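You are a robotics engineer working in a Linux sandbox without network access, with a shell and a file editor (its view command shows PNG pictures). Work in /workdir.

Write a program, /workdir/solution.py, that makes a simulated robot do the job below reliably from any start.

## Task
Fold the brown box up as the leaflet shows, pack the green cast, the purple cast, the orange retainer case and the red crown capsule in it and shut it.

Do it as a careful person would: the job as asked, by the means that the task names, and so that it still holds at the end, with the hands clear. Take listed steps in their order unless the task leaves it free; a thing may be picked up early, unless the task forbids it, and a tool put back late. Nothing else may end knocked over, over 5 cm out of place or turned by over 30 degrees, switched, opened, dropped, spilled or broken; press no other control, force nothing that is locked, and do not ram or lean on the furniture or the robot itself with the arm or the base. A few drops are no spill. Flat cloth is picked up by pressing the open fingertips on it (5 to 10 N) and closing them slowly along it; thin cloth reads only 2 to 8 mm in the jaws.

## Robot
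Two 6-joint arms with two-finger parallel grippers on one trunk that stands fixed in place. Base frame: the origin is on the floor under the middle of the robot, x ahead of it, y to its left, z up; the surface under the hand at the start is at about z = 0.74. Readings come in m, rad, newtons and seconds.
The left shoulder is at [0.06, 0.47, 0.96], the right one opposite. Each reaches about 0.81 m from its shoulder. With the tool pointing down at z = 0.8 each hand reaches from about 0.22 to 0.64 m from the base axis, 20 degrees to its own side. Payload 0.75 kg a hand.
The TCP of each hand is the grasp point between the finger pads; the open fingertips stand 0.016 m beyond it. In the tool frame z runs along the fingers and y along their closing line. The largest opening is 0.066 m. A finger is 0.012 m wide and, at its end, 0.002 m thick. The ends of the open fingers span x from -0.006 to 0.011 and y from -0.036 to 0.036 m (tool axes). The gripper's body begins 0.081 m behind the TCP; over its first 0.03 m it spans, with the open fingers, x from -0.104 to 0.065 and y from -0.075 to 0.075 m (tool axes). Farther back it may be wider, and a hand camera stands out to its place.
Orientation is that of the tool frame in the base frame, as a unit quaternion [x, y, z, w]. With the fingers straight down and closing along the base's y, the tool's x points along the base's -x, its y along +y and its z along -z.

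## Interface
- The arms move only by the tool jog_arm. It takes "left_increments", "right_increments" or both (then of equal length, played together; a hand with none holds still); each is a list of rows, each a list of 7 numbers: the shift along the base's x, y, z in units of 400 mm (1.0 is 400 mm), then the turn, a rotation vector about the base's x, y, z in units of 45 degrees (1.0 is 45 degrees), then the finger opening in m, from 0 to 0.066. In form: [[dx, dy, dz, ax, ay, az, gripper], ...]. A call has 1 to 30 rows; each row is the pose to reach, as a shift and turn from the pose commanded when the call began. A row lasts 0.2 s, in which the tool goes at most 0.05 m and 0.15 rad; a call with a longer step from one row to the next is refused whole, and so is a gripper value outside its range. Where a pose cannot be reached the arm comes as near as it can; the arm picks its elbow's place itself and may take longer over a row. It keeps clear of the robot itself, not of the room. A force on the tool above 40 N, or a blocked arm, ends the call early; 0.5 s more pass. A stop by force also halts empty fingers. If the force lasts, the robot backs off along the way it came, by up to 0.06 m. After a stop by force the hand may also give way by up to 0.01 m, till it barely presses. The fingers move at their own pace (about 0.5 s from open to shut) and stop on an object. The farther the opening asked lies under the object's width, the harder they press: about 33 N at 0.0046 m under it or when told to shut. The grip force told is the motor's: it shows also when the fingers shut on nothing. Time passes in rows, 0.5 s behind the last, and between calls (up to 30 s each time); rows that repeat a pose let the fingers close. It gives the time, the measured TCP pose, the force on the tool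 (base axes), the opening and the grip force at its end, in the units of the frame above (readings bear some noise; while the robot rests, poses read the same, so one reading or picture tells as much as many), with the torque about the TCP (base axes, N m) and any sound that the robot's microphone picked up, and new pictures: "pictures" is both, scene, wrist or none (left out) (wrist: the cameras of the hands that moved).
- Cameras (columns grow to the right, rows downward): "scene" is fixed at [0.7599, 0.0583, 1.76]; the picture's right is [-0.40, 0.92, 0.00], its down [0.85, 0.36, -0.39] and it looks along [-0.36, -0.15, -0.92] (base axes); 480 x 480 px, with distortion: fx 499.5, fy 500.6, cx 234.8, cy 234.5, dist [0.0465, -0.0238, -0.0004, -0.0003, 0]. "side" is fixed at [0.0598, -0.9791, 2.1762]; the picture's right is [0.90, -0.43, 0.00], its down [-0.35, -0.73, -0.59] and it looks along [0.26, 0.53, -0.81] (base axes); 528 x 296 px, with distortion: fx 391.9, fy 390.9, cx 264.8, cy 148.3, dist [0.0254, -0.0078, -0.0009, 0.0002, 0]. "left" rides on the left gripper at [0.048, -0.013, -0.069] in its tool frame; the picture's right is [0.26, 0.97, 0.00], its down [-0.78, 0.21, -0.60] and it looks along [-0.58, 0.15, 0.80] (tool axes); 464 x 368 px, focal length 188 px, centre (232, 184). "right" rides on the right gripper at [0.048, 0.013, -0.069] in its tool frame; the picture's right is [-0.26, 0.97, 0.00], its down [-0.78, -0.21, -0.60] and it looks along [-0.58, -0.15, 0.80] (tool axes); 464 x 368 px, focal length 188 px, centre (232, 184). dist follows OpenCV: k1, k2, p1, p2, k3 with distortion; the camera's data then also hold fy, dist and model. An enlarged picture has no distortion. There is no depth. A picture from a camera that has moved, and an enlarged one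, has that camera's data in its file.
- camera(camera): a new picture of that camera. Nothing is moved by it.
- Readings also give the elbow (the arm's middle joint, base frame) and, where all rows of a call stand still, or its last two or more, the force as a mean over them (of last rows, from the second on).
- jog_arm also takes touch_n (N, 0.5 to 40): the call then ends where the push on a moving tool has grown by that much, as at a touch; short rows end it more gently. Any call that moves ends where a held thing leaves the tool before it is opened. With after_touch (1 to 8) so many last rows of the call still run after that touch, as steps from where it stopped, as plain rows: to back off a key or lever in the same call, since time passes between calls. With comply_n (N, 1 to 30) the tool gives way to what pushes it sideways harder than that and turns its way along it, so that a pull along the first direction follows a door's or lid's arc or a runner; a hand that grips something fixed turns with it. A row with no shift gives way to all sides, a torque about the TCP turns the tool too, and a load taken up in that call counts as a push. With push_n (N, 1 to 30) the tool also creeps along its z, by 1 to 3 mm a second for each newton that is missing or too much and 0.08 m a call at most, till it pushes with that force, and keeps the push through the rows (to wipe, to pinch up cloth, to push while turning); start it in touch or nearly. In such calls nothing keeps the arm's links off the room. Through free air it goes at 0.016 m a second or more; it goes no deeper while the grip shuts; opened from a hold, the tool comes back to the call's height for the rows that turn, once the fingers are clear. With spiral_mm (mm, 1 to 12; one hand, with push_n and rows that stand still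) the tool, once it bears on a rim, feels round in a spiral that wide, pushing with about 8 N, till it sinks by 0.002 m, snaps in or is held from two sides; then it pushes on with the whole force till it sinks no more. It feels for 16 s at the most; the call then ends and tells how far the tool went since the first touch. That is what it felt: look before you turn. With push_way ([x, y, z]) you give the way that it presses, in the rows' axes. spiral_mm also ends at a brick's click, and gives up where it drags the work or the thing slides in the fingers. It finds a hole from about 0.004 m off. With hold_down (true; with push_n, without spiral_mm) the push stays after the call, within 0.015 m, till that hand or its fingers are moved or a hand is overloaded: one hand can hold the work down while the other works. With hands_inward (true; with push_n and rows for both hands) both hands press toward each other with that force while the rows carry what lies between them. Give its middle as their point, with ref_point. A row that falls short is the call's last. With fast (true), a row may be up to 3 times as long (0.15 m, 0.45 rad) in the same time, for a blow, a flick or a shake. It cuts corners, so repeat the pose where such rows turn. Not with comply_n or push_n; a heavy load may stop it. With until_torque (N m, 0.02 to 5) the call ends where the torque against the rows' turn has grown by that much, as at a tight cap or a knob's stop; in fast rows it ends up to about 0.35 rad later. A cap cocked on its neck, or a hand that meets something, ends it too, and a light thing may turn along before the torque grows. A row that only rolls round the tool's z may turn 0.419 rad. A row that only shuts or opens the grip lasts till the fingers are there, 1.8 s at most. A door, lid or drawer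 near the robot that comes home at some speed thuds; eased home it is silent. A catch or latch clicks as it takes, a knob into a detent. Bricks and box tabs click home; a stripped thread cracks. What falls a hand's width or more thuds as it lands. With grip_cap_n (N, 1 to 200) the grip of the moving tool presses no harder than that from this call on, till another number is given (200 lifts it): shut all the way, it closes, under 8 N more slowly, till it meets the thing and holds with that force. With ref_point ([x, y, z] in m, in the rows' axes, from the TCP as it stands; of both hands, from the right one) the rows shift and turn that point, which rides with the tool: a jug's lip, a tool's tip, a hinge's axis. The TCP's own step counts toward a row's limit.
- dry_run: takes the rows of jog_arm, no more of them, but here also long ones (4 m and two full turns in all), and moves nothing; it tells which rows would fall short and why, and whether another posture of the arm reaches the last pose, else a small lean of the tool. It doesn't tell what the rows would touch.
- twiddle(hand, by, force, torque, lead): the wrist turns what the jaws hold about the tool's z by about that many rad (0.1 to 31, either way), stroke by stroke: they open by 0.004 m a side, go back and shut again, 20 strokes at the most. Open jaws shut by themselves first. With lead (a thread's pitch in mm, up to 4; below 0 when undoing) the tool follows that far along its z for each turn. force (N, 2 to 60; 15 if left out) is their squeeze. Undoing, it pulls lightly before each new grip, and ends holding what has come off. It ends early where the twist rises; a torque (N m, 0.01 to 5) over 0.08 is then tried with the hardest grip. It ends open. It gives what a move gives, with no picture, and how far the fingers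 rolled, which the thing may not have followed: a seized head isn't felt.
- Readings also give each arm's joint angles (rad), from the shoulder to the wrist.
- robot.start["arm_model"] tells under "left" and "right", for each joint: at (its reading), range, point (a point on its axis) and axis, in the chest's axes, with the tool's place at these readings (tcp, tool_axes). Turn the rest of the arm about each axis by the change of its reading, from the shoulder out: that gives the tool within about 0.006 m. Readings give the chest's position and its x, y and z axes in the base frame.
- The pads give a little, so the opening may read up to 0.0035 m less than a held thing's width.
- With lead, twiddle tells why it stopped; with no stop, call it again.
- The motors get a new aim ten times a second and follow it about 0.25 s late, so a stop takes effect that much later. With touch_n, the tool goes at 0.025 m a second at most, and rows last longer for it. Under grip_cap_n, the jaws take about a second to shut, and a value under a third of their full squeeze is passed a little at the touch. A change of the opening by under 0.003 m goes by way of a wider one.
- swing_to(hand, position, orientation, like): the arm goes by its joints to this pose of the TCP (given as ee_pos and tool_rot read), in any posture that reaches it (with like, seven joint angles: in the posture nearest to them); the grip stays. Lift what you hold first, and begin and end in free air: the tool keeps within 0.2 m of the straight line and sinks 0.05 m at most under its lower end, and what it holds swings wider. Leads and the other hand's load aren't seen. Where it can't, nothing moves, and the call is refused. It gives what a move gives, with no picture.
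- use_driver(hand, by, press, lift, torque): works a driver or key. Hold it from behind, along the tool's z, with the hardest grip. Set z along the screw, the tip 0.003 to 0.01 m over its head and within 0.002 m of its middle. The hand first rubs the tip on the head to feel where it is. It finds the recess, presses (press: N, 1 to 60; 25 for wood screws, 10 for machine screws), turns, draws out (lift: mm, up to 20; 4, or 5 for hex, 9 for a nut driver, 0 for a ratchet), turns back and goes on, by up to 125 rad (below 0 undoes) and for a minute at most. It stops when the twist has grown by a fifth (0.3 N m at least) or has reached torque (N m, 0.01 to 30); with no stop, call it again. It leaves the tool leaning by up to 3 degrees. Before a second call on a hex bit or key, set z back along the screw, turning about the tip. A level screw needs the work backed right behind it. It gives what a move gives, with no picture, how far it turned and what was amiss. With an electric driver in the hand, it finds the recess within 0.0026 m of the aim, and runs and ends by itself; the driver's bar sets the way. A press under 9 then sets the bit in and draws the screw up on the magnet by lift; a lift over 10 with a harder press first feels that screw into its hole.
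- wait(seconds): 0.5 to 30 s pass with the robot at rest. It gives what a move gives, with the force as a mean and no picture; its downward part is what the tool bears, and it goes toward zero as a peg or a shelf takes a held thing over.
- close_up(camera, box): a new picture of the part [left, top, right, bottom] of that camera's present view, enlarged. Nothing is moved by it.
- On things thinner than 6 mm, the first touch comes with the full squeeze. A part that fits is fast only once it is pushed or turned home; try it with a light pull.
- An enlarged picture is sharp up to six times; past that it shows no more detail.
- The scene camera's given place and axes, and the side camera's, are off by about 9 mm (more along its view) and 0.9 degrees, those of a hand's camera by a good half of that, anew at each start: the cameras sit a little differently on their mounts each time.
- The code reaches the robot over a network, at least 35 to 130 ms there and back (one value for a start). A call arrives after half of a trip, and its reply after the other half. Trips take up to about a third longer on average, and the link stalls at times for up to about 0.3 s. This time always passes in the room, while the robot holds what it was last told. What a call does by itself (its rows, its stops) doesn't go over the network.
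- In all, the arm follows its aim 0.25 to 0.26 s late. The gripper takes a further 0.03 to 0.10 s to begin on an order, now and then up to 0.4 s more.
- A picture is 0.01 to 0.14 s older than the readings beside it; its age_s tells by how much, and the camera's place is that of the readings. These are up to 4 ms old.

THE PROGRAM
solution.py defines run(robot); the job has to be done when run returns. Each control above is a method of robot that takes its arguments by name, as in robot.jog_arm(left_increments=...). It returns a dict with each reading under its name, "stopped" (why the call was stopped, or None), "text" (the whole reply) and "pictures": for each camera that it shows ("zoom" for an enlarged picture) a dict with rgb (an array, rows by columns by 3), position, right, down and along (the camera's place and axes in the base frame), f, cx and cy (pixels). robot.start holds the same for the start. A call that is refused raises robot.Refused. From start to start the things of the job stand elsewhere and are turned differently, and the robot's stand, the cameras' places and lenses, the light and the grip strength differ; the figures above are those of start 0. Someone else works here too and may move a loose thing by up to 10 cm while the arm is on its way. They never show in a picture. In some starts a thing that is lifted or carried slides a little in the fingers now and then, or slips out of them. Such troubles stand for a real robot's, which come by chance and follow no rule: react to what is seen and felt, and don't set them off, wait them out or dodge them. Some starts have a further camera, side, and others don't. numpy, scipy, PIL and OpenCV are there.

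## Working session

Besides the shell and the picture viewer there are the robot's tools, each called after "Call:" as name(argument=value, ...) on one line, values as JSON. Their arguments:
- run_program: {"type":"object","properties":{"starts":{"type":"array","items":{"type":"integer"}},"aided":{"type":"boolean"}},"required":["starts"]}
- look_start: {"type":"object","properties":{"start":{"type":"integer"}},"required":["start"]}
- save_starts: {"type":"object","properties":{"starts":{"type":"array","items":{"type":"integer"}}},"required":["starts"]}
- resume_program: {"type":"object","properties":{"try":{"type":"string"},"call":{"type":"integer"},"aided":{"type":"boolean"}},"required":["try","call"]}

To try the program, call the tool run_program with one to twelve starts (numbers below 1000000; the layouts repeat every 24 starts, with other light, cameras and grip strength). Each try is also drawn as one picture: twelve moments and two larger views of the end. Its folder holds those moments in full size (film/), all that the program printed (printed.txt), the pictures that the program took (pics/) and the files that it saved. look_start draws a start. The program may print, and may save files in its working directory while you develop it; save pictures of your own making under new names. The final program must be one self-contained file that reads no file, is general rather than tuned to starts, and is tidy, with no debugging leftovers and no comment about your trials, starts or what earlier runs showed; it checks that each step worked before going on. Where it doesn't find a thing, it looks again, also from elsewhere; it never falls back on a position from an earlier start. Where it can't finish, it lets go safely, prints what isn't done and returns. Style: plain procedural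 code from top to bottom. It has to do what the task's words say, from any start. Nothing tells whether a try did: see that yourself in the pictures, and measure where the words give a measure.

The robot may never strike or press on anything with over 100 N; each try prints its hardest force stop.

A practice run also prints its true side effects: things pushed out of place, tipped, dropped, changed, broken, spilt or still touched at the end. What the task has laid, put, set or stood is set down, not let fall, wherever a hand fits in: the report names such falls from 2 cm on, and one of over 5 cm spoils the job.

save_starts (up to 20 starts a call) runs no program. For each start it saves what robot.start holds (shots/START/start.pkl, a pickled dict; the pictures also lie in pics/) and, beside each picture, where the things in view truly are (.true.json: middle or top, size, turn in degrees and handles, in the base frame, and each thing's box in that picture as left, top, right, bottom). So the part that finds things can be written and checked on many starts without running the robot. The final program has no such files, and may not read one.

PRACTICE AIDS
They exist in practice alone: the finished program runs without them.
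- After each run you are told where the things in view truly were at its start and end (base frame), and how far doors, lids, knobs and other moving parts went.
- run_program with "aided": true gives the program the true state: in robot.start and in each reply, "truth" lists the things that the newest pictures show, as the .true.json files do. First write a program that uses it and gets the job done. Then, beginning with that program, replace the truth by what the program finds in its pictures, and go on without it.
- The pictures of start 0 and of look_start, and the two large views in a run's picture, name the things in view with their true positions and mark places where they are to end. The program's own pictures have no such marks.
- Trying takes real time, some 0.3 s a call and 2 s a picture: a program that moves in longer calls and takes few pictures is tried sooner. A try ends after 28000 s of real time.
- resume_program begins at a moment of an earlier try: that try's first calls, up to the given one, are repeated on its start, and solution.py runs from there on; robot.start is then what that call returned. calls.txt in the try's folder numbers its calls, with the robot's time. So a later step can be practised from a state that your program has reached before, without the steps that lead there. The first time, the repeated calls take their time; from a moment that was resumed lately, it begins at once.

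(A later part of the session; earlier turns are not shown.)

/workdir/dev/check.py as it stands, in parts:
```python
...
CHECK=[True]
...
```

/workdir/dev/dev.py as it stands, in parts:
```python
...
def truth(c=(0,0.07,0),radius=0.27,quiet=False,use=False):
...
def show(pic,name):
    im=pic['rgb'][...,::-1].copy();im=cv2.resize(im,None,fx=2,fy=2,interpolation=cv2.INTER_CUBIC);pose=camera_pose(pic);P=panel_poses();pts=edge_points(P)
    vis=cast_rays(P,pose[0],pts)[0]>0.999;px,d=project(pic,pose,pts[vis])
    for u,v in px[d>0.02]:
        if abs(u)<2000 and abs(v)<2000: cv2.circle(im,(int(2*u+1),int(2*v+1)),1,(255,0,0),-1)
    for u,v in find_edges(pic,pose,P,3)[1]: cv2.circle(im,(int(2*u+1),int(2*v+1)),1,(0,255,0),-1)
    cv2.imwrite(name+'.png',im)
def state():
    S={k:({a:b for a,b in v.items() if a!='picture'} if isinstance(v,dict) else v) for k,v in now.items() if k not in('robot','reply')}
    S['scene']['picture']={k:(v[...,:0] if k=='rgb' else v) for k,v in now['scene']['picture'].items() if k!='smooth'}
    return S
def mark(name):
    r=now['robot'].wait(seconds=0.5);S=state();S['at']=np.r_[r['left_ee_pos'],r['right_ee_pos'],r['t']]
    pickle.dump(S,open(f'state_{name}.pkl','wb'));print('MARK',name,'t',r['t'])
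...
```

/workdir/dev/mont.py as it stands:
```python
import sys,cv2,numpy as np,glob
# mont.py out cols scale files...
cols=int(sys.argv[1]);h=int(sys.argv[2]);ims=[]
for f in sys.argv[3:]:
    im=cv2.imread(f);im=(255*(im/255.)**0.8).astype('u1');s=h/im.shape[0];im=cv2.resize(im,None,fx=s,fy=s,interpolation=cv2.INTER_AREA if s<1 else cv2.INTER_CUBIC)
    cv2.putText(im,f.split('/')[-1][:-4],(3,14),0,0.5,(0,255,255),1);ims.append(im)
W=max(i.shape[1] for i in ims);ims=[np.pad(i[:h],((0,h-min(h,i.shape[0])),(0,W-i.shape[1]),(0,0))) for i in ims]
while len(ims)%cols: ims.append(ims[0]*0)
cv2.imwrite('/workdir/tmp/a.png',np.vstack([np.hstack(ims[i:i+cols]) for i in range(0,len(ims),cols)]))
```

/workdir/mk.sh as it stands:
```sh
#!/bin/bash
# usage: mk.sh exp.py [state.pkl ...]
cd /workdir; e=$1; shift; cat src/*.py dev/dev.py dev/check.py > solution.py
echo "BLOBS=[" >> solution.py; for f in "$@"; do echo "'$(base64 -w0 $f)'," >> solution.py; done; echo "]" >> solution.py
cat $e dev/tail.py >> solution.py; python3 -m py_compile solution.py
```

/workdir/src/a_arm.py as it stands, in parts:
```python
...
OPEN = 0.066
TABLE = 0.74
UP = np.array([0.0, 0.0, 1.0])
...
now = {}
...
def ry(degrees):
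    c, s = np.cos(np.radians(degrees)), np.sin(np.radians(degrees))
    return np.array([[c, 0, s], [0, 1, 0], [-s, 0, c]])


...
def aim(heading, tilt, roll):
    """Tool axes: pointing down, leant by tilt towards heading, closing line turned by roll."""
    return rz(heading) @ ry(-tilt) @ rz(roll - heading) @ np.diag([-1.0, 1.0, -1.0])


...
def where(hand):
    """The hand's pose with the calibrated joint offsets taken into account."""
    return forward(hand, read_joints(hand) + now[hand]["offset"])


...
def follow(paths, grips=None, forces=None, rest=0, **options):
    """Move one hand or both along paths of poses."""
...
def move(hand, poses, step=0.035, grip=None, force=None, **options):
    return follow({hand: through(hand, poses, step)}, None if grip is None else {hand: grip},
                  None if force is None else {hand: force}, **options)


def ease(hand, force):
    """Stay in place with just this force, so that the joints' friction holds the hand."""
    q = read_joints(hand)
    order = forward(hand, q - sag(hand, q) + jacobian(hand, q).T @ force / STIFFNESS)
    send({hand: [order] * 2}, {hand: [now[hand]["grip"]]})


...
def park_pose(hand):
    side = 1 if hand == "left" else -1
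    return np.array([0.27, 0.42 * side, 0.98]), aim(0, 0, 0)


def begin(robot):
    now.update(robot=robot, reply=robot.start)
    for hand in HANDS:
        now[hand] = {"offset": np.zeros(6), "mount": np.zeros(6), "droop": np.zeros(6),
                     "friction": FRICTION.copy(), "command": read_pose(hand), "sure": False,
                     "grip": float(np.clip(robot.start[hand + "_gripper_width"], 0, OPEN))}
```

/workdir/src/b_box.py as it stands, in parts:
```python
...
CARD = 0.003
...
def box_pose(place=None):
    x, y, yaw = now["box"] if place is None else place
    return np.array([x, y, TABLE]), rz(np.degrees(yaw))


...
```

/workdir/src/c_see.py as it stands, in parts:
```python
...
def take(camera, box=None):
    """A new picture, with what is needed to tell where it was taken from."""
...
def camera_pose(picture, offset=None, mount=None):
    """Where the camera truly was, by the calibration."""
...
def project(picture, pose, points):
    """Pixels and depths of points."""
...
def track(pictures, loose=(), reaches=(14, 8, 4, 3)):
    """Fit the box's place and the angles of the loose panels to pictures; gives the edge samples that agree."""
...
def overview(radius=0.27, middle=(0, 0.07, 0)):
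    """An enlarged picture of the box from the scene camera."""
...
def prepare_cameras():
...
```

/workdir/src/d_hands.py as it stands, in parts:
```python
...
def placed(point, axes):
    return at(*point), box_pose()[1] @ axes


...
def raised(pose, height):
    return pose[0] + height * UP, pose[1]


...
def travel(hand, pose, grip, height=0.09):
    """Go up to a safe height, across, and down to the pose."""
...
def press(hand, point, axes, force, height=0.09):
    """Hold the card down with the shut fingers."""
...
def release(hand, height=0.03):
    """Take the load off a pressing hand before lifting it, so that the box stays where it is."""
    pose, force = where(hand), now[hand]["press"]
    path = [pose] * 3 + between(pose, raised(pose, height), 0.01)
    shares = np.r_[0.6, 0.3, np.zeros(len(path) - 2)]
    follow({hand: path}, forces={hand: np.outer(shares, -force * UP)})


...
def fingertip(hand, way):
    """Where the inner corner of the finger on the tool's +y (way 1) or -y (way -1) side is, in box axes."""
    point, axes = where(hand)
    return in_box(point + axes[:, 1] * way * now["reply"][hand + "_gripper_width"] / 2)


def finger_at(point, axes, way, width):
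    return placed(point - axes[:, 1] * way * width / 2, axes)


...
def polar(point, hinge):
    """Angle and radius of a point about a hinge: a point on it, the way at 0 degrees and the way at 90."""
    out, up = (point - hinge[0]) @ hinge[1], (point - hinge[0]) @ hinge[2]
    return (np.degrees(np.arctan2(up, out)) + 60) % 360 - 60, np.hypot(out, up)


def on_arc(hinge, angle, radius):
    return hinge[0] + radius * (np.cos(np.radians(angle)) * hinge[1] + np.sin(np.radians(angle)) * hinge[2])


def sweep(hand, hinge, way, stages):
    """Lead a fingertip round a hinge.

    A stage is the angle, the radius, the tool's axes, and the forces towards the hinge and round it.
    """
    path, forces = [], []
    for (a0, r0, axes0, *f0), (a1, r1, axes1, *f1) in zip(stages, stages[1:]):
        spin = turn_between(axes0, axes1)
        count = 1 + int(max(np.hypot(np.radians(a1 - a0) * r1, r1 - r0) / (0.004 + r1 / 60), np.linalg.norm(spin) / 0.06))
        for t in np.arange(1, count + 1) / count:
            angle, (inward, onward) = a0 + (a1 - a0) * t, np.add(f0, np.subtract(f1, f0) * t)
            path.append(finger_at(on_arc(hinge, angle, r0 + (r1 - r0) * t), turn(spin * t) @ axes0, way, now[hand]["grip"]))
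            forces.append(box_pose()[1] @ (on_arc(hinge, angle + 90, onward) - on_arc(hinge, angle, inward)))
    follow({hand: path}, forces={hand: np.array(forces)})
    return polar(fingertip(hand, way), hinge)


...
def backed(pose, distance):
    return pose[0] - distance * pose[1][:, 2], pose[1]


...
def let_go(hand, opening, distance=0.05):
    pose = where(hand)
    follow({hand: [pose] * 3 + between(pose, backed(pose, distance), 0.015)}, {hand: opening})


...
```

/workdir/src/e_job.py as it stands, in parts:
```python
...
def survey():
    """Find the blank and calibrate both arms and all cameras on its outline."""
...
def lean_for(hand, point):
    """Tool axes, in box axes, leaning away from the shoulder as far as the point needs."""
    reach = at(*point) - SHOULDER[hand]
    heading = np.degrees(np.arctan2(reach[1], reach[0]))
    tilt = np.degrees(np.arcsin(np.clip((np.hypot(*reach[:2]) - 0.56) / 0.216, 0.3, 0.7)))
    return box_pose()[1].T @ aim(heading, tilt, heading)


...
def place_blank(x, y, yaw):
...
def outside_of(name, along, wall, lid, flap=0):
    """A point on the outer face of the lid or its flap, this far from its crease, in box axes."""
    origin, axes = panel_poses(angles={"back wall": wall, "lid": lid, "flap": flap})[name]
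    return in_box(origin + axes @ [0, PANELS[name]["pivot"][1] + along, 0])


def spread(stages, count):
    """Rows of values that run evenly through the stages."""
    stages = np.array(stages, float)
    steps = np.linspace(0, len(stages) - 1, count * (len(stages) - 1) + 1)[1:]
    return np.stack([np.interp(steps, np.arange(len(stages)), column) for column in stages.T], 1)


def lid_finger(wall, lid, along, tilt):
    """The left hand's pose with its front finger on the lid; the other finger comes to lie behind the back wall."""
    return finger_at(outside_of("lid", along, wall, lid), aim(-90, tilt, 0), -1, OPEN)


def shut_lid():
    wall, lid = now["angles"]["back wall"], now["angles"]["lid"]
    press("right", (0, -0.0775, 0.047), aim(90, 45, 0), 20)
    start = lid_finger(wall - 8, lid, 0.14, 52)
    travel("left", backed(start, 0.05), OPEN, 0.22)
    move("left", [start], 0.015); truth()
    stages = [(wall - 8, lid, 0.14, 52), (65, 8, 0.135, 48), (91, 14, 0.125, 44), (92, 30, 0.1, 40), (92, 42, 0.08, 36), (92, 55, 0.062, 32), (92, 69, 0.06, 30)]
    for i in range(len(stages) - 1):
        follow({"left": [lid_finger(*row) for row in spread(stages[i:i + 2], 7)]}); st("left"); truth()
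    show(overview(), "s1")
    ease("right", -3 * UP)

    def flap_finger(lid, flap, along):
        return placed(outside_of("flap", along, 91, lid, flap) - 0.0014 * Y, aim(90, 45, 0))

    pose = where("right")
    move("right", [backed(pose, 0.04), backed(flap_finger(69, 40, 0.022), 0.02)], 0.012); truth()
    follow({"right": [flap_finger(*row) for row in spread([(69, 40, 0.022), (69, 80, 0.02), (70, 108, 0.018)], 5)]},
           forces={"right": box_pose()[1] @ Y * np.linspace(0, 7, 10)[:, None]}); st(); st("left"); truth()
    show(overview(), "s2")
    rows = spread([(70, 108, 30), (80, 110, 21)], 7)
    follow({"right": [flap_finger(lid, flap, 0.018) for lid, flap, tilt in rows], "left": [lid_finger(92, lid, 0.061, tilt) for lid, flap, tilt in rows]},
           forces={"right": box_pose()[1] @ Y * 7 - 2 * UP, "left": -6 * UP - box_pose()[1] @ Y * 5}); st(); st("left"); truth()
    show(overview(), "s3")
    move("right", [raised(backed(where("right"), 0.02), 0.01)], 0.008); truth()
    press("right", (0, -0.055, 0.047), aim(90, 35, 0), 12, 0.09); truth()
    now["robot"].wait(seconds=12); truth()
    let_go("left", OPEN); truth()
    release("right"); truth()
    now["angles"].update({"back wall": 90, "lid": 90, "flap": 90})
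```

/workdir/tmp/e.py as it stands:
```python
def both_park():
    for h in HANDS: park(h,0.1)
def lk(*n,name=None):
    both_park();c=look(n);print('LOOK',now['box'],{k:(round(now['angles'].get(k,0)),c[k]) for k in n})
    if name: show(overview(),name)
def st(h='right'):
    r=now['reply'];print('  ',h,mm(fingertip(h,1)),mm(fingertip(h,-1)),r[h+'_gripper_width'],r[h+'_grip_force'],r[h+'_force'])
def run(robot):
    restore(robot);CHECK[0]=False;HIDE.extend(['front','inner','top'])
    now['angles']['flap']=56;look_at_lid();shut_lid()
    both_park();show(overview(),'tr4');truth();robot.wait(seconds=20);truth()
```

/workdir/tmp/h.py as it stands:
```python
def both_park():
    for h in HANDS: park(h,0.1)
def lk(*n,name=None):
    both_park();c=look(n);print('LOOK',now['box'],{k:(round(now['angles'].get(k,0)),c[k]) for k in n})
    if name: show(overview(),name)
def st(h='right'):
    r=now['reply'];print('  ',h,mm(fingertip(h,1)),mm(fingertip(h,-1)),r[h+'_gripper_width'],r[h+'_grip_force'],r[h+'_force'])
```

```bash
cd /workdir && cut -c1-220 runs/037_start3/log.txt; cd runs/037_start3; python3 ../../dev/mont.py 2 640 s1.png s2.png s3.png tr4.png
```

```text
[146. 151. 158. 168. 182. 190. 243. 220. 194. 167. 157. 150. 144. 140. 139. 140. 141. 137. 135. 133. 132. 132.]
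{'base': 0, 'front wall': 56, 'wall top': 0, 'inner wall': 0, 'back wall': 16, 'lid': 4, 'flap': 46, 'near side': 43, 'near front ear': 0, 'near back ear': 0, 'near wing': 30, 'near tab': 0, 'far side': 10, 'far front ea
      T ([0.391, -0.025, 0.742], -3.0, 0) flap=56 fs=90 ns=89 fw=88 nw=86
   left [ -0.  185.4 122.5] [ -0.2 141.4 171.6] 0.0659 0.0 [-0.3, 2.0, -6.1]
      T ([0.391, -0.025, 0.742], -3.0, 1) flap=56 lid=2 fw=88 nw=86 fs=90 ns=89 bw=70
   left [  0.3  99.2 121.9] [  0.4  51.7 167.5] 0.0659 0.1 [-8.0, 7.9, 1.8]
      T ([0.391, -0.025, 0.742], -3.0, 1) lid=14 flap=56 fw=88 nw=86 bw=91 fs=90 ns=89
   left [ 0.8 78.5 92.2] [  0.9  28.2 134.7] 0.0659 0.3 [-6.8, 8.5, 3.6]
      T ([0.391, -0.025, 0.742], -3.0, 0) lid=32 fw=88 flap=56 bw=91 nw=86 fbe=90 nbe=90
   left [ 1.7 77.9 69.6] [  1.4  24.6 108.4] 0.0659 0.7 [-7.4, 8.8, 4.8]
      T ([0.391, -0.025, 0.742], -3.0, 0) lid=44 bw=91 fw=88 fbe=90 flap=56 nw=86 nbe=90
   left [ 1.5 82.2 51.4] [ 1.5 26.6 86.7] 0.0659 0.3 [-7.6, 8.0, 5.2]
      T ([0.391, -0.026, 0.741], -3.0, 0) lid=55 bw=90 flap=56 fbe=90 nbe=90 fw=88 nw=87
   left [ 2.8 80.9 47.1] [ 3.  24.3 80.8] 0.0659 0.2 [-13.3, 19.6, 17.0]
      T ([0.391, -0.026, 0.741], -4.0, 0) lid=60 bw=91 flap=56 fbe=93 nbe=93 fw=88 nw=87
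      T ([0.393, -0.029, 0.741], -4.0, 0) flap=56 lid=59 bw=91 fbe=95 nbe=95 fw=88 nw=87
   right [  0.7 -69.2  75.6] [  0.7 -69.2  75.6] 0.0 22.9 [-6.8, -13.1, -1.2]
   left [ 5.8 77.5 47.4] [ 5.6 21.  81.3] 0.0659 0.1 [-7.8, 12.8, 15.3]
      T ([0.393, -0.03, 0.741], -4.0, 0) flap=88 lid=59 bw=91 fbe=93 nbe=93 fw=88 nw=87
   right [ -0.3 -70.7  49.5] [ -0.3 -70.7  49.5] 0.0 22.5 [4.0, -3.0, -0.5]
   left [ 6.1 76.2 47.3] [ 5.2 15.3 72.4] 0.0659 0.2 [-8.7, 16.1, 17.7]
      T ([0.393, -0.031, 0.741], -4.0, 0) flap=96 lid=68 bw=91 fbe=92 nbe=92 fw=88 nw=87
      T ([0.393, -0.031, 0.741], -4.0, 0) flap=58 lid=68 bw=91 fbe=92 nbe=92 fw=88 nw=87
      T ([0.395, -0.034, 0.741], -4.0, 0) flap=113 lid=74 bw=88 fbe=89 nbe=89 fw=88 nw=87
      T ([0.395, -0.034, 0.741], -4.0, 0) flap=116 lid=72 bw=90 fbe=90 nbe=90 fw=88 nw=87
      T ([0.395, -0.034, 0.741], -4.0, 0) flap=110 lid=77 bw=85 nw=87 fbe=89 fw=88 ns=89
      T ([0.395, -0.03, 0.741], -4.0, 0) lid=56 flap=67 bw=74 fw=88 nw=86 fbe=88 nbe=88
      T ([0.393, -0.031, 0.741], -3.0, 0) nw=86 flap=66 lid=43
      T ([0.393, -0.031, 0.741], -3.0, 0) nw=86 flap=66 lid=43
```

```bash
cd /workdir && cat dev/mont.py && python3 dev/mont.py 2 640 runs/037_start3/s1.png runs/037_start3/s2.png runs/037_start3/s3.png runs/037_start3/tr4.png
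```

```text
import sys,cv2,numpy as np,glob
# mont.py out cols scale files...
cols=int(sys.argv[1]);h=int(sys.argv[2]);ims=[]
for f in sys.argv[3:]:
    im=cv2.imread(f);im=(255*(im/255.)**0.8).astype('u1');s=h/im.shape[0];im=cv2.resize(im,None,fx=s,fy=s,interpolation=cv2.INTER_AREA if s<1 else cv2.INTER_CUBIC)
    cv2.putText(im,f.split('/')[-1][:-4],(3,14),0,0.5,(0,255,255),1);ims.append(im)
W=max(i.shape[1] for i in ims);ims=[np.pad(i[:h],((0,h-min(h,i.shape[0])),(0,W-i.shape[1]),(0,0))) for i in ims]
while len(ims)%cols: ims.append(ims[0]*0)
cv2.imwrite('/workdir/tmp/a.png',np.vstack([np.hstack(ims[i:i+cols]) for i in range(0,len(ims),cols)]))
```

View /workdir/tmp/a.png

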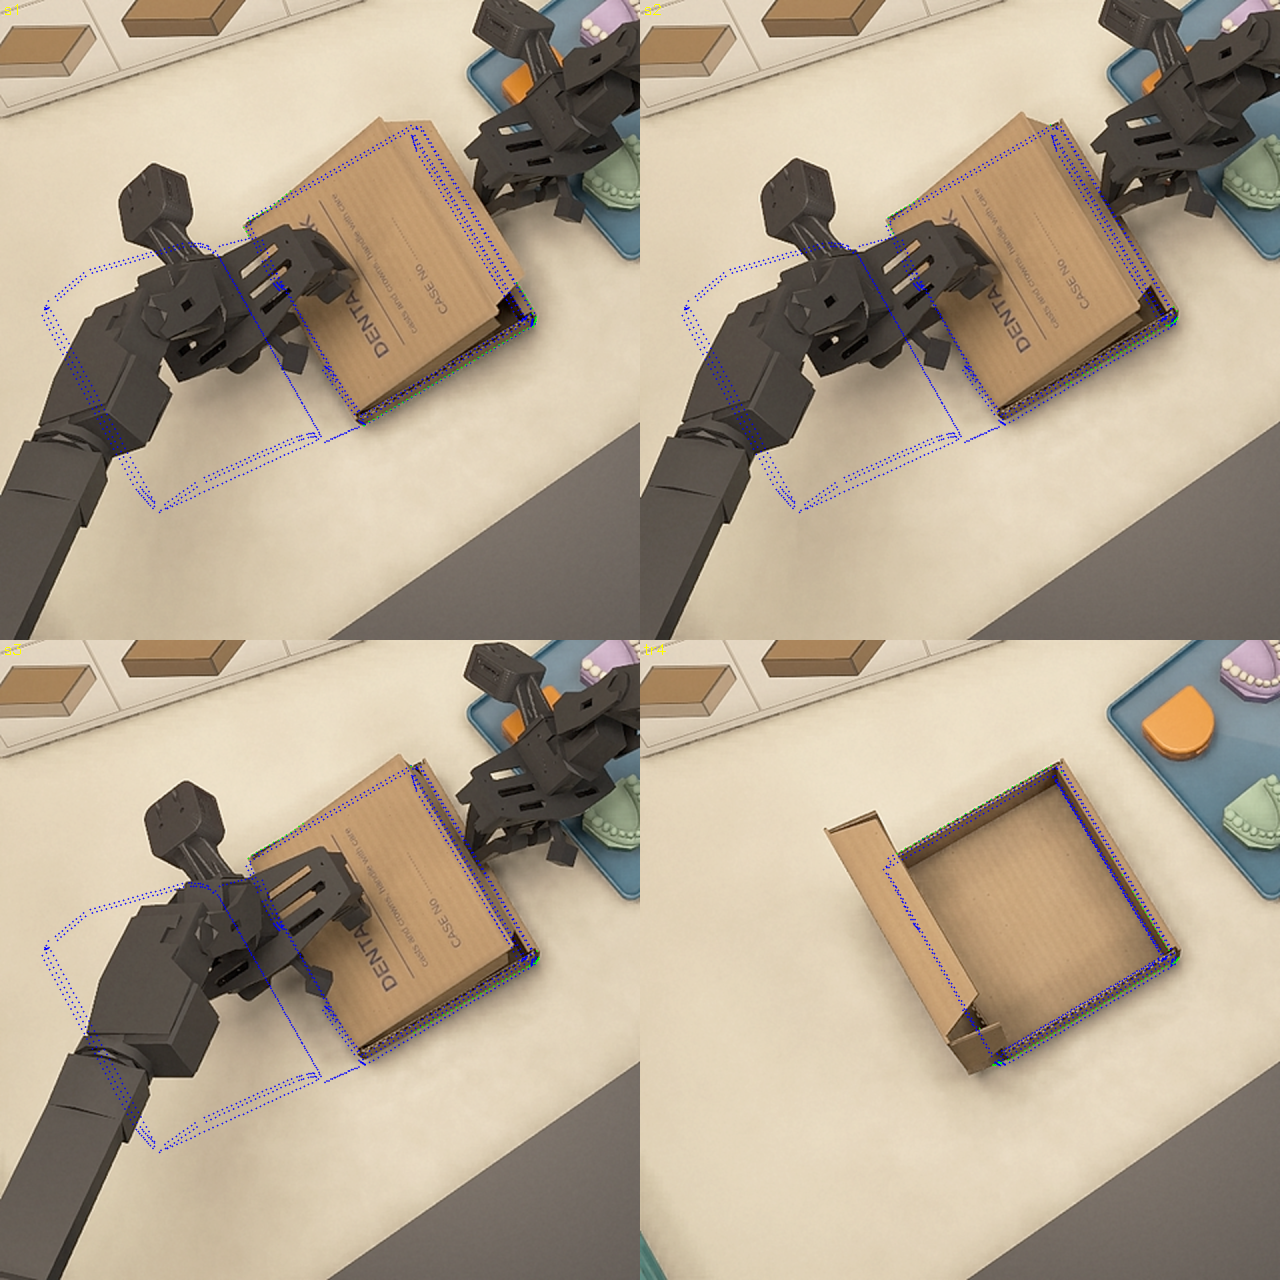

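```bash
cd /workdir && python3 - <<'EOF'
s=open('/workdir/src/e_job.py').read()
i=s.index('def shut_lid')
s=s[:i]+'''def shut_lid():
    wall, lid = now["angles"]["back wall"], now["angles"]["lid"]
    press("right", (0, -0.0785, 0.047), aim(90, 50, 0), 20)
    start = lid_finger(wall - 8, lid, 0.14, 52)
    travel("left", backed(start, 0.05), OPEN, 0.22)
    move("left", [start], 0.015); truth()
    stages = [(wall - 8, lid, 0.14, 52), (65, 8, 0.135, 48), (91, 14, 0.125, 44), (91, 30, 0.095, 40), (91, 42, 0.07, 36),
              (91, 55, 0.052, 33), (91, 67, 0.05, 31)]
    follow({"left": [lid_finger(*row) for row in spread(stages, 7)]}); st("left"); truth()
    follow({"left": [lid_finger(91, 67, along, 31) for along in (0.053, 0.056, 0.059, 0.06)]}, forces={"left": -3 * UP - box_pose()[1] @ Y * 3}); st("left"); truth()
    now["angles"].update({"back wall": 91, "lid": 67})
    ease("right", -3 * UP)

    def flap_finger(lid, flap, along):
        return placed(outside_of("flap", along, 91, lid, flap) - 0.0014 * Y, aim(90, 45, 0))

    pose = where("right")
    move("right", [backed(pose, 0.04), backed(flap_finger(67, 40, 0.022), 0.02)], 0.012); truth()
    picture = overview()
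    print(track([picture], ("lid", "flap"), (8, 4, 3)), now["box"], now["angles"]["lid"], now["angles"]["flap"]); show(picture, "s1")
    follow({"right": [flap_finger(*row) for row in spread([(67, 40, 0.022), (67, 80, 0.02), (68, 108, 0.018)], 5)]},
           forces={"right": box_pose()[1] @ Y * np.linspace(0, 7, 10)[:, None]}); st(); st("left"); truth()
    show(overview(), "s2")
    for stages in ([(68, 108, 31), (75, 110, 25)], [(75, 110, 25), (81, 110, 20)]):
        rows = spread(stages, 4)
        follow({"right": [flap_finger(lid, flap, 0.016) for lid, flap, tilt in rows], "left": [lid_finger(91, lid, 0.061, tilt) for lid, flap, tilt in rows]},
               forces={"right": box_pose()[1] @ Y * 7 - 2 * UP, "left": -6 * UP - box_pose()[1] @ Y * 5}); st(); st("left"); truth()
    show(overview(), "s3")
    move("right", [raised(backed(where("right"), 0.02), 0.01)], 0.008); truth()
    move("right", [placed((0, -0.075, 0.09), aim(90, 35, 0)), placed((0, -0.055, 0.085), aim(90, 35, 0))], 0.012)
    move("right", [placed((0, -0.055, 0.049), aim(90, 35, 0))], 0.004, force=-8 * UP); st(); truth()
    now["right"]["press"] = 8
    now["robot"].wait(seconds=12); truth()
    let_go("left", OPEN); truth()
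    release("right"); truth()
    now["angles"].update({"back wall": 90, "lid": 90, "flap": 90})
'''
open('/workdir/src/e_job.py','w').write(s)
EOF
sed -i "s/HIDE.extend(\['front','inner','top'\])/HIDE.extend(['front','inner','top','side'])/" tmp/e.py
./mk.sh tmp/e.py runs/036_start3/state_flap.pkl
```

```text
(no output)
```

Call:
resume_program(try="036_start3", call=343, aided=true)

```text
start 3: the program ran to its end; ended at 851 s after 42 calls; force stops 0; side effects: none; picture: runs/038_start3/film.png
truly, at the start (base frame, m): brown box middle [0.308, -0.007, 0.741], turned 0.0 degrees; green cast middle [0.351, -0.233, 0.758], turned -85.0 degrees; brown box inside top [0.308, -0.006, 0.743], turned 0.0 degrees; purple cast middle [0.46, -0.308, 0.758], turned -85.0 degrees; orange retainer case middle [0.454, -0.222, 0.757], turned -85.0 degrees; red crown capsule middle [0.361, -0.322, 0.755], turned -85.0 degrees; brown box left side middle [0.194, -0.006, 0.741], turned to 0.0 degrees (shut 90.0, open 0.0); brown box front wall middle [0.307, -0.112, 0.741], turned to -0.0 degrees (shut 90.0, open 0.0); brown box back wall middle [0.309, 0.097, 0.741], turned to -0.0 degrees (shut 90.0, open 0.0); brown box wall top middle [0.307, -0.137, 0.741], turned to -0.0 degrees (shut 90.0, open 0.0); brown box right side middle [0.422, -0.008, 0.741], turned to 0.0 degrees (shut 90.0, open 0.0); brown box left back ear middle [0.195, 0.097, 0.741], turned to 0.0 degrees (shut 90.0, open 0.0); brown box left front ear middle [0.193, -0.113, 0.741], turned to -0.0 degrees (shut 90.0, open 0.0); brown box inner wall middle [0.307, -0.163, 0.741], turned to 0.0 degrees (shut 90.0, open 0.0); brown box right back ear middle [0.423, 0.095,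 0.741], turned to 0.0 degrees (shut 90.0, open 0.0); brown box right front ear middle [0.421, -0.115, 0.741], turned to -0.0 degrees (shut 90.0, open 0.0)
truly, at the end (base frame, m): brown box middle [0.387, -0.031, 0.741], turned -4.0 degrees; green cast middle [0.351, -0.234, 0.758], turned -85.0 degrees; brown box inside top [0.387, -0.03, 0.743], turned -4.0 degrees; purple cast middle [0.46, -0.308, 0.758], turned -85.0 degrees; orange retainer case middle [0.453, -0.222, 0.757], turned -85.0 degrees; red crown capsule middle [0.361, -0.322, 0.755], turned -85.0 degrees; teal t-shirt middle [0.336, -0.55, 0.785], its own corners (two of the hem, then the upper outer ends) [[0.38, -0.414, 0.746], [0.354, -0.55, 0.745], [0.259, -0.464, 0.747], [0.415, -0.48, 0.745]], the middle of its top edge [0.327, -0.69, 0.753], 13% lying open; folded teal t-shirt middle [0.399, 0.511, 0.769], turned -90.0 degrees; folded teal t-shirt middle [0.407, 0.507, 0.749], turned -91.0 degrees; dispatch tray middle [0.406, -0.271, 0.746], turned -85.0 degrees; grey laundry basket middle [0.465, -0.55, 0.765], turned -90.0 degrees; brown box wall top middle [0.381, -0.11, 0.787], turned to 84.9 degrees (shut 90.0, open 0.0); teal t-shirt middle [0.586, -0.55, 0.785], its own corners (two of the hem, then the upper outer ends) [[0.61, -0.41, 0.746], [0.604, -0.548, 0.745], [0.498, -0.476, 0.747], [0.654, -0.471, 0.745]], the middle of its top edge [0.596, -0.69, 0.753], 13% lying open; brown box front wall middle [0.381, -0.113, 0.764], turned to 89.5 degrees (shut 90.0, open 0.0); brown box inner wall middle [0.382, -0.106, 0.765], turned to 95.6 degrees (shut 90.0, open 0.0); brown box lid flap middle [0.382, -0.102, 0.762], turned to 82.8 degrees (shut 90.0, open 0.0)
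truly, parts that move: brown box left side turns from 90 (shut) to 0 (open) degrees: 0 at the start, 0 to 89.7 on the way, 89.7 at the end; brown box front wall turns from 90 (shut) to 0 (open) degrees: -0 at the start, -0 to 89.7 on the way, 89.5 at the end; brown box back wall turns from 90 (shut) to 0 (open) degrees: -0 at the start, -0 to 90.6 on the way, 87.3 at the end; brown box wall top turns from 90 (shut) to 0 (open) degrees: -0 at the start, -0 to 85 on the way, 84.9 at the end; brown box right side turns from 90 (shut) to 0 (open) degrees: 0 at the start, 0 to 90.3 on the way, 90.2 at the end; brown box left back ear turns from 90 (shut) to 0 (open) degrees: 0 at the start, 0 to 90.1 on the way, 89.4 at the end; brown box left front ear turns from 90 (shut) to 0 (open) degrees: -0 at the start, -0 to -0 on the way, -0 at the end; brown box inner wall turns from 90 (shut) to 0 (open) degrees: 0 at the start, 0 to 95.7 on the way, 95.6 at the end
```

```bash
cd /workdir && cut -c1-400 runs/038_start3/log.txt | tail -n +3; python3 dev/mont.py 2 500 runs/038_start3/{s1,s2,s3,tr4}.png
```

```text
      T ([0.391, -0.025, 0.742], -3.0, 0) flap=56 lid=-2 fw=88 nw=86
   left [ 2.3 88.9 37.4] [ 2.  32.8 72.1] 0.0659 0.2 [-7.3, 8.5, 6.1]
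      T ([0.391, -0.025, 0.741], -3.0, 0) bw=90 flap=56 lid=64 fbe=90 nbe=90 fw=88 nw=87
   left [-0.  83.6 34.6] [ 0.1 27.  68.3] 0.0659 0.0 [-6.9, 11.1, 4.0]
      T ([0.391, -0.025, 0.742], -3.0, 0) flap=56 bw=90 lid=70 fbe=90 nbe=90 fw=88 nw=87
      T ([0.389, -0.028, 0.741], -3.0, 0) bw=90 flap=56 lid=70 fbe=90 nbe=90 fw=88 nw=87
{'base': 0, 'front wall': 15, 'wall top': 0, 'inner wall': 0, 'back wall': 22, 'lid': 24, 'flap': 45, 'near side': 44, 'near front ear': 0, 'near back ear': 5, 'near wing': 0, 'near tab': 0, 'far side': 6, 'far front ear': 0, 'far back ear': 5, 'far wing': 0, 'far tab': 0} [ 0.3859 -0.0296 -0.0617] 68.6232 58.3625
   right [  2.1 -65.6  86.3] [  2.1 -65.6  86.3] 0.0 23.0 [-5.8, -13.4, 3.5]
   left [ 1.3 84.4 34.3] [ 0.9 27.7 67.9] 0.0659 0.1 [-4.1, 10.2, 5.1]
      T ([0.391, -0.028, 0.741], -3.0, 0) flap=96 bw=88 lid=72 fbe=89 nbe=89 fw=88 nw=87
   right [  1.  -70.6  65.8] [  1.  -70.6  65.8] 0.0 22.2 [2.0, -5.0, 2.5]
   left [ 0.2 83.5 32.6] [ 0.5 24.1 60.2] 0.0655 0.2 [-8.2, 15.0, 8.2]
      T ([0.391, -0.028, 0.741], -4.0, 0) flap=96 bw=89 lid=80 fbe=90 nbe=90 fw=88 nw=87
   right [ -0.9 -72.1  48.8] [ -0.9 -72.1  48.8] 0.0 22.7 [-2.4, -7.2, 3.4]
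   left [-0.6 83.3 31.3] [-0.4 21.7 53.6] 0.0655 0.0 [-7.9, 15.2, 6.8]
      T ([0.39, -0.028, 0.741], -4.0, 0) flap=94 bw=88 lid=86 fbe=90 nbe=89 fw=88 nw=87
      T ([0.386, -0.032, 0.741], -4.0, 0) bw=87 lid=90 flap=89 fbe=89 nbe=89 fw=88 nw=87
   right [ -4.4 -58.4  42.2] [ -4.4 -58.4  42.2] 0.0 22.1 [-1.0, -3.9, 12.9]
      T ([0.386, -0.032, 0.741], -4.0, 0) flap=83 bw=87 lid=95 fbe=89 nbe=89 fw=88 nw=88
      T ([0.387, -0.032, 0.741], -4.0, 0) flap=83 bw=87 lid=95 fbe=89 nbe=89 fw=88 nw=88
      T ([0.387, -0.032, 0.741], -4.0, 0) flap=83 lid=95 bw=87 fbe=89 nbe=89 fw=88
      T ([0.387, -0.031, 0.741], -4.0, 0) flap=83 bw=87 lid=95 fbe=89 nbe=89 fw=88
      T ([0.387, -0.031, 0.741], -4.0, 0) flap=83
      T ([0.387, -0.031, 0.741], -4.0, 0) flap=83
```

View /workdir/tmp/a.png

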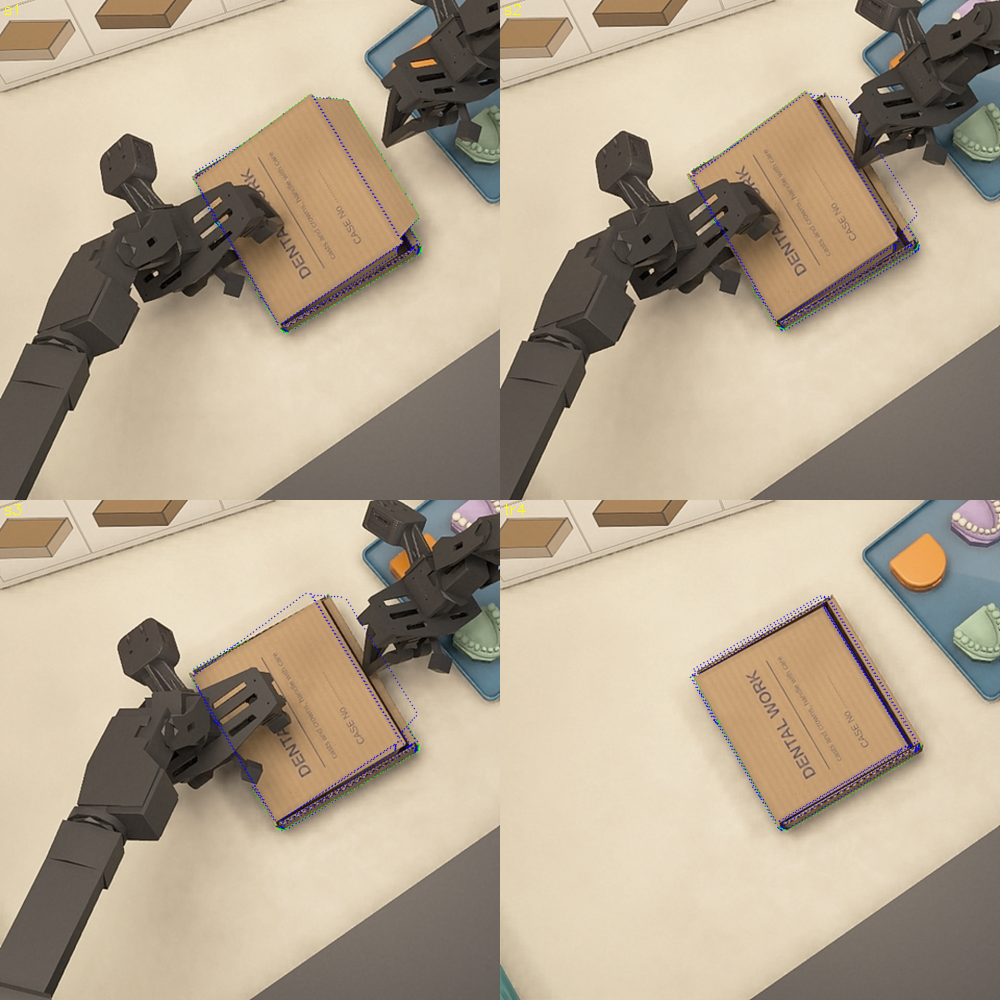

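```bash
cd /workdir
mkdir -p bak && cp -r src bak/src_038 && sed -i 's/turn(spin \* t) @ axes0, way, now\[hand\]\["grip"\]))/turn(spin * t) @ axes0, way, width))/; s/^    path, forces = \[\], \[\]$/    path, forces, width = [], [], now["reply"][hand + "_gripper_width"]/' src/d_hands.py && grep -n "width" src/d_hands.py | head -20
cat tmp/h.py > tmp/e.py; cat >> tmp/e.py <<'EOF'
def items_data():
    D={'pics':[]}
    plain=now['scene']['picture']
    r=now['robot'].camera(camera='scene');T={t['name']:t for t in r['truth']}
    D['truth']=T;D['plain']=take('scene')
    names=['green cast','purple cast','orange retainer case','red crown capsule']
    c=np.mean([T[n]['centre'] for n in names],0)
    px,d=project(plain,camera_pose(plain),c);half=int(0.14*plain['f']/d[0]);u,v=np.clip(px[0],half,480-half)
    D['zoom']=take('scene',[int(u-half),int(v-half),int(u+half),int(v+half)])
    for n in names:
        for roll in (0,):
            move('right',[(np.r_[T[n]['centre'][:2],TABLE+0.075],aim(0,0,T[n]['yaw']+90+roll))],grip=OPEN,rest=1)
            D['pics'].append((n,take('right')))
    move('right',[park_pose('right')])
    for p in [D['plain'],D['zoom']]+[p for n,p in D['pics']]: del p['smooth']
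    D['state']=state();pickle.dump(D,open('items.pkl','wb'))
def trial(cap,tilt,ff,down,goal=12):
    hand='left';hinge=(np.array([0.0915,0.066,0.0015]),-X,UP);axes=ry(-tilt)@aim(0,0,-90);R=0.2282;way=-1;edge=on_arc(hinge,0,R);out=hinge[1]
    travel(hand,finger_at(edge+0.008*out+0.014*UP,axes,way,OPEN),OPEN,0.03)
    move(hand,[finger_at(edge+0.007*out,axes,way,OPEN)],0.004,force=-down*UP)
    z0=fingertip(hand,way)[2]
    follow({hand:[where(hand)]*4},{hand:0.0},{hand:-down*UP},grip_cap_n=cap)
    w0,g0=now['reply']['left_gripper_width'],now['reply']['left_grip_force'];a,r=polar(fingertip(hand,way),hinge);z1=fingertip(hand,way)[2]
    res=[];b=a
    if w0>0.03:
        for g in (2,goal):
            b,r2=sweep(hand,hinge,way,[(b,r,axes,ff,0),(g,r,axes,ff,1)]);w=now['reply']['left_gripper_width'];res+=[round(b,1),round(w*1000,1),round((r2-R)*1000,1)]
            if w<0.03: break
        A=truth(quiet=True);res.append('fs=%.0f'%A.get('far side',-99))
        if w>0.03: sweep(hand,hinge,way,[(b,r,axes,ff,0),(2,r,axes,ff,0)])
    follow({hand:[where(hand)]*2},{hand:OPEN},grip_cap_n=200)
    print('cap',cap,'tilt',tilt,'ff',ff,'down',down,'z %.1f %.1f w %.1f g %.1f r %.1f'%(z0*1000,z1*1000,w0*1000,g0,(r-R)*1000),res)
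def run(robot):
    begin(robot);prepare_cameras();survey();items_data();mark('survey')
    place_blank(max(0.375,now['edge']+0.11),0.045,-25);mark('placed');CHECK[0]=False
    spot=(0.112,0.04,CARD);press('right',spot,lean_for('right',spot),24)
    for rep in range(1):
        for tilt in (12,7,20):
            for cap in (3,5,8):
                trial(cap,tilt,1.5*cap,4)
    for cap in (3,5,8): trial(cap,12,1.5*cap,8)
EOF
./mk.sh tmp/e.py
```

```text
87:    return in_box(point + axes[:, 1] * way * now["reply"][hand + "_gripper_width"] / 2)
90:def finger_at(point, axes, way, width):
91:    return placed(point - axes[:, 1] * way * width / 2, axes)
121:    path, forces, width = [], [], now["reply"][hand + "_gripper_width"]
127:            path.append(finger_at(on_arc(hinge, angle, r0 + (r1 - r0) * t), turn(spin * t) @ axes0, way, width))
173:    print("rocked", now["reply"][hand + "_gripper_width"], now["reply"][hand + "_grip_force"]); truth()
196:    print("pinched", now["reply"][hand + "_gripper_width"], now["reply"][hand + "_grip_force"])
```

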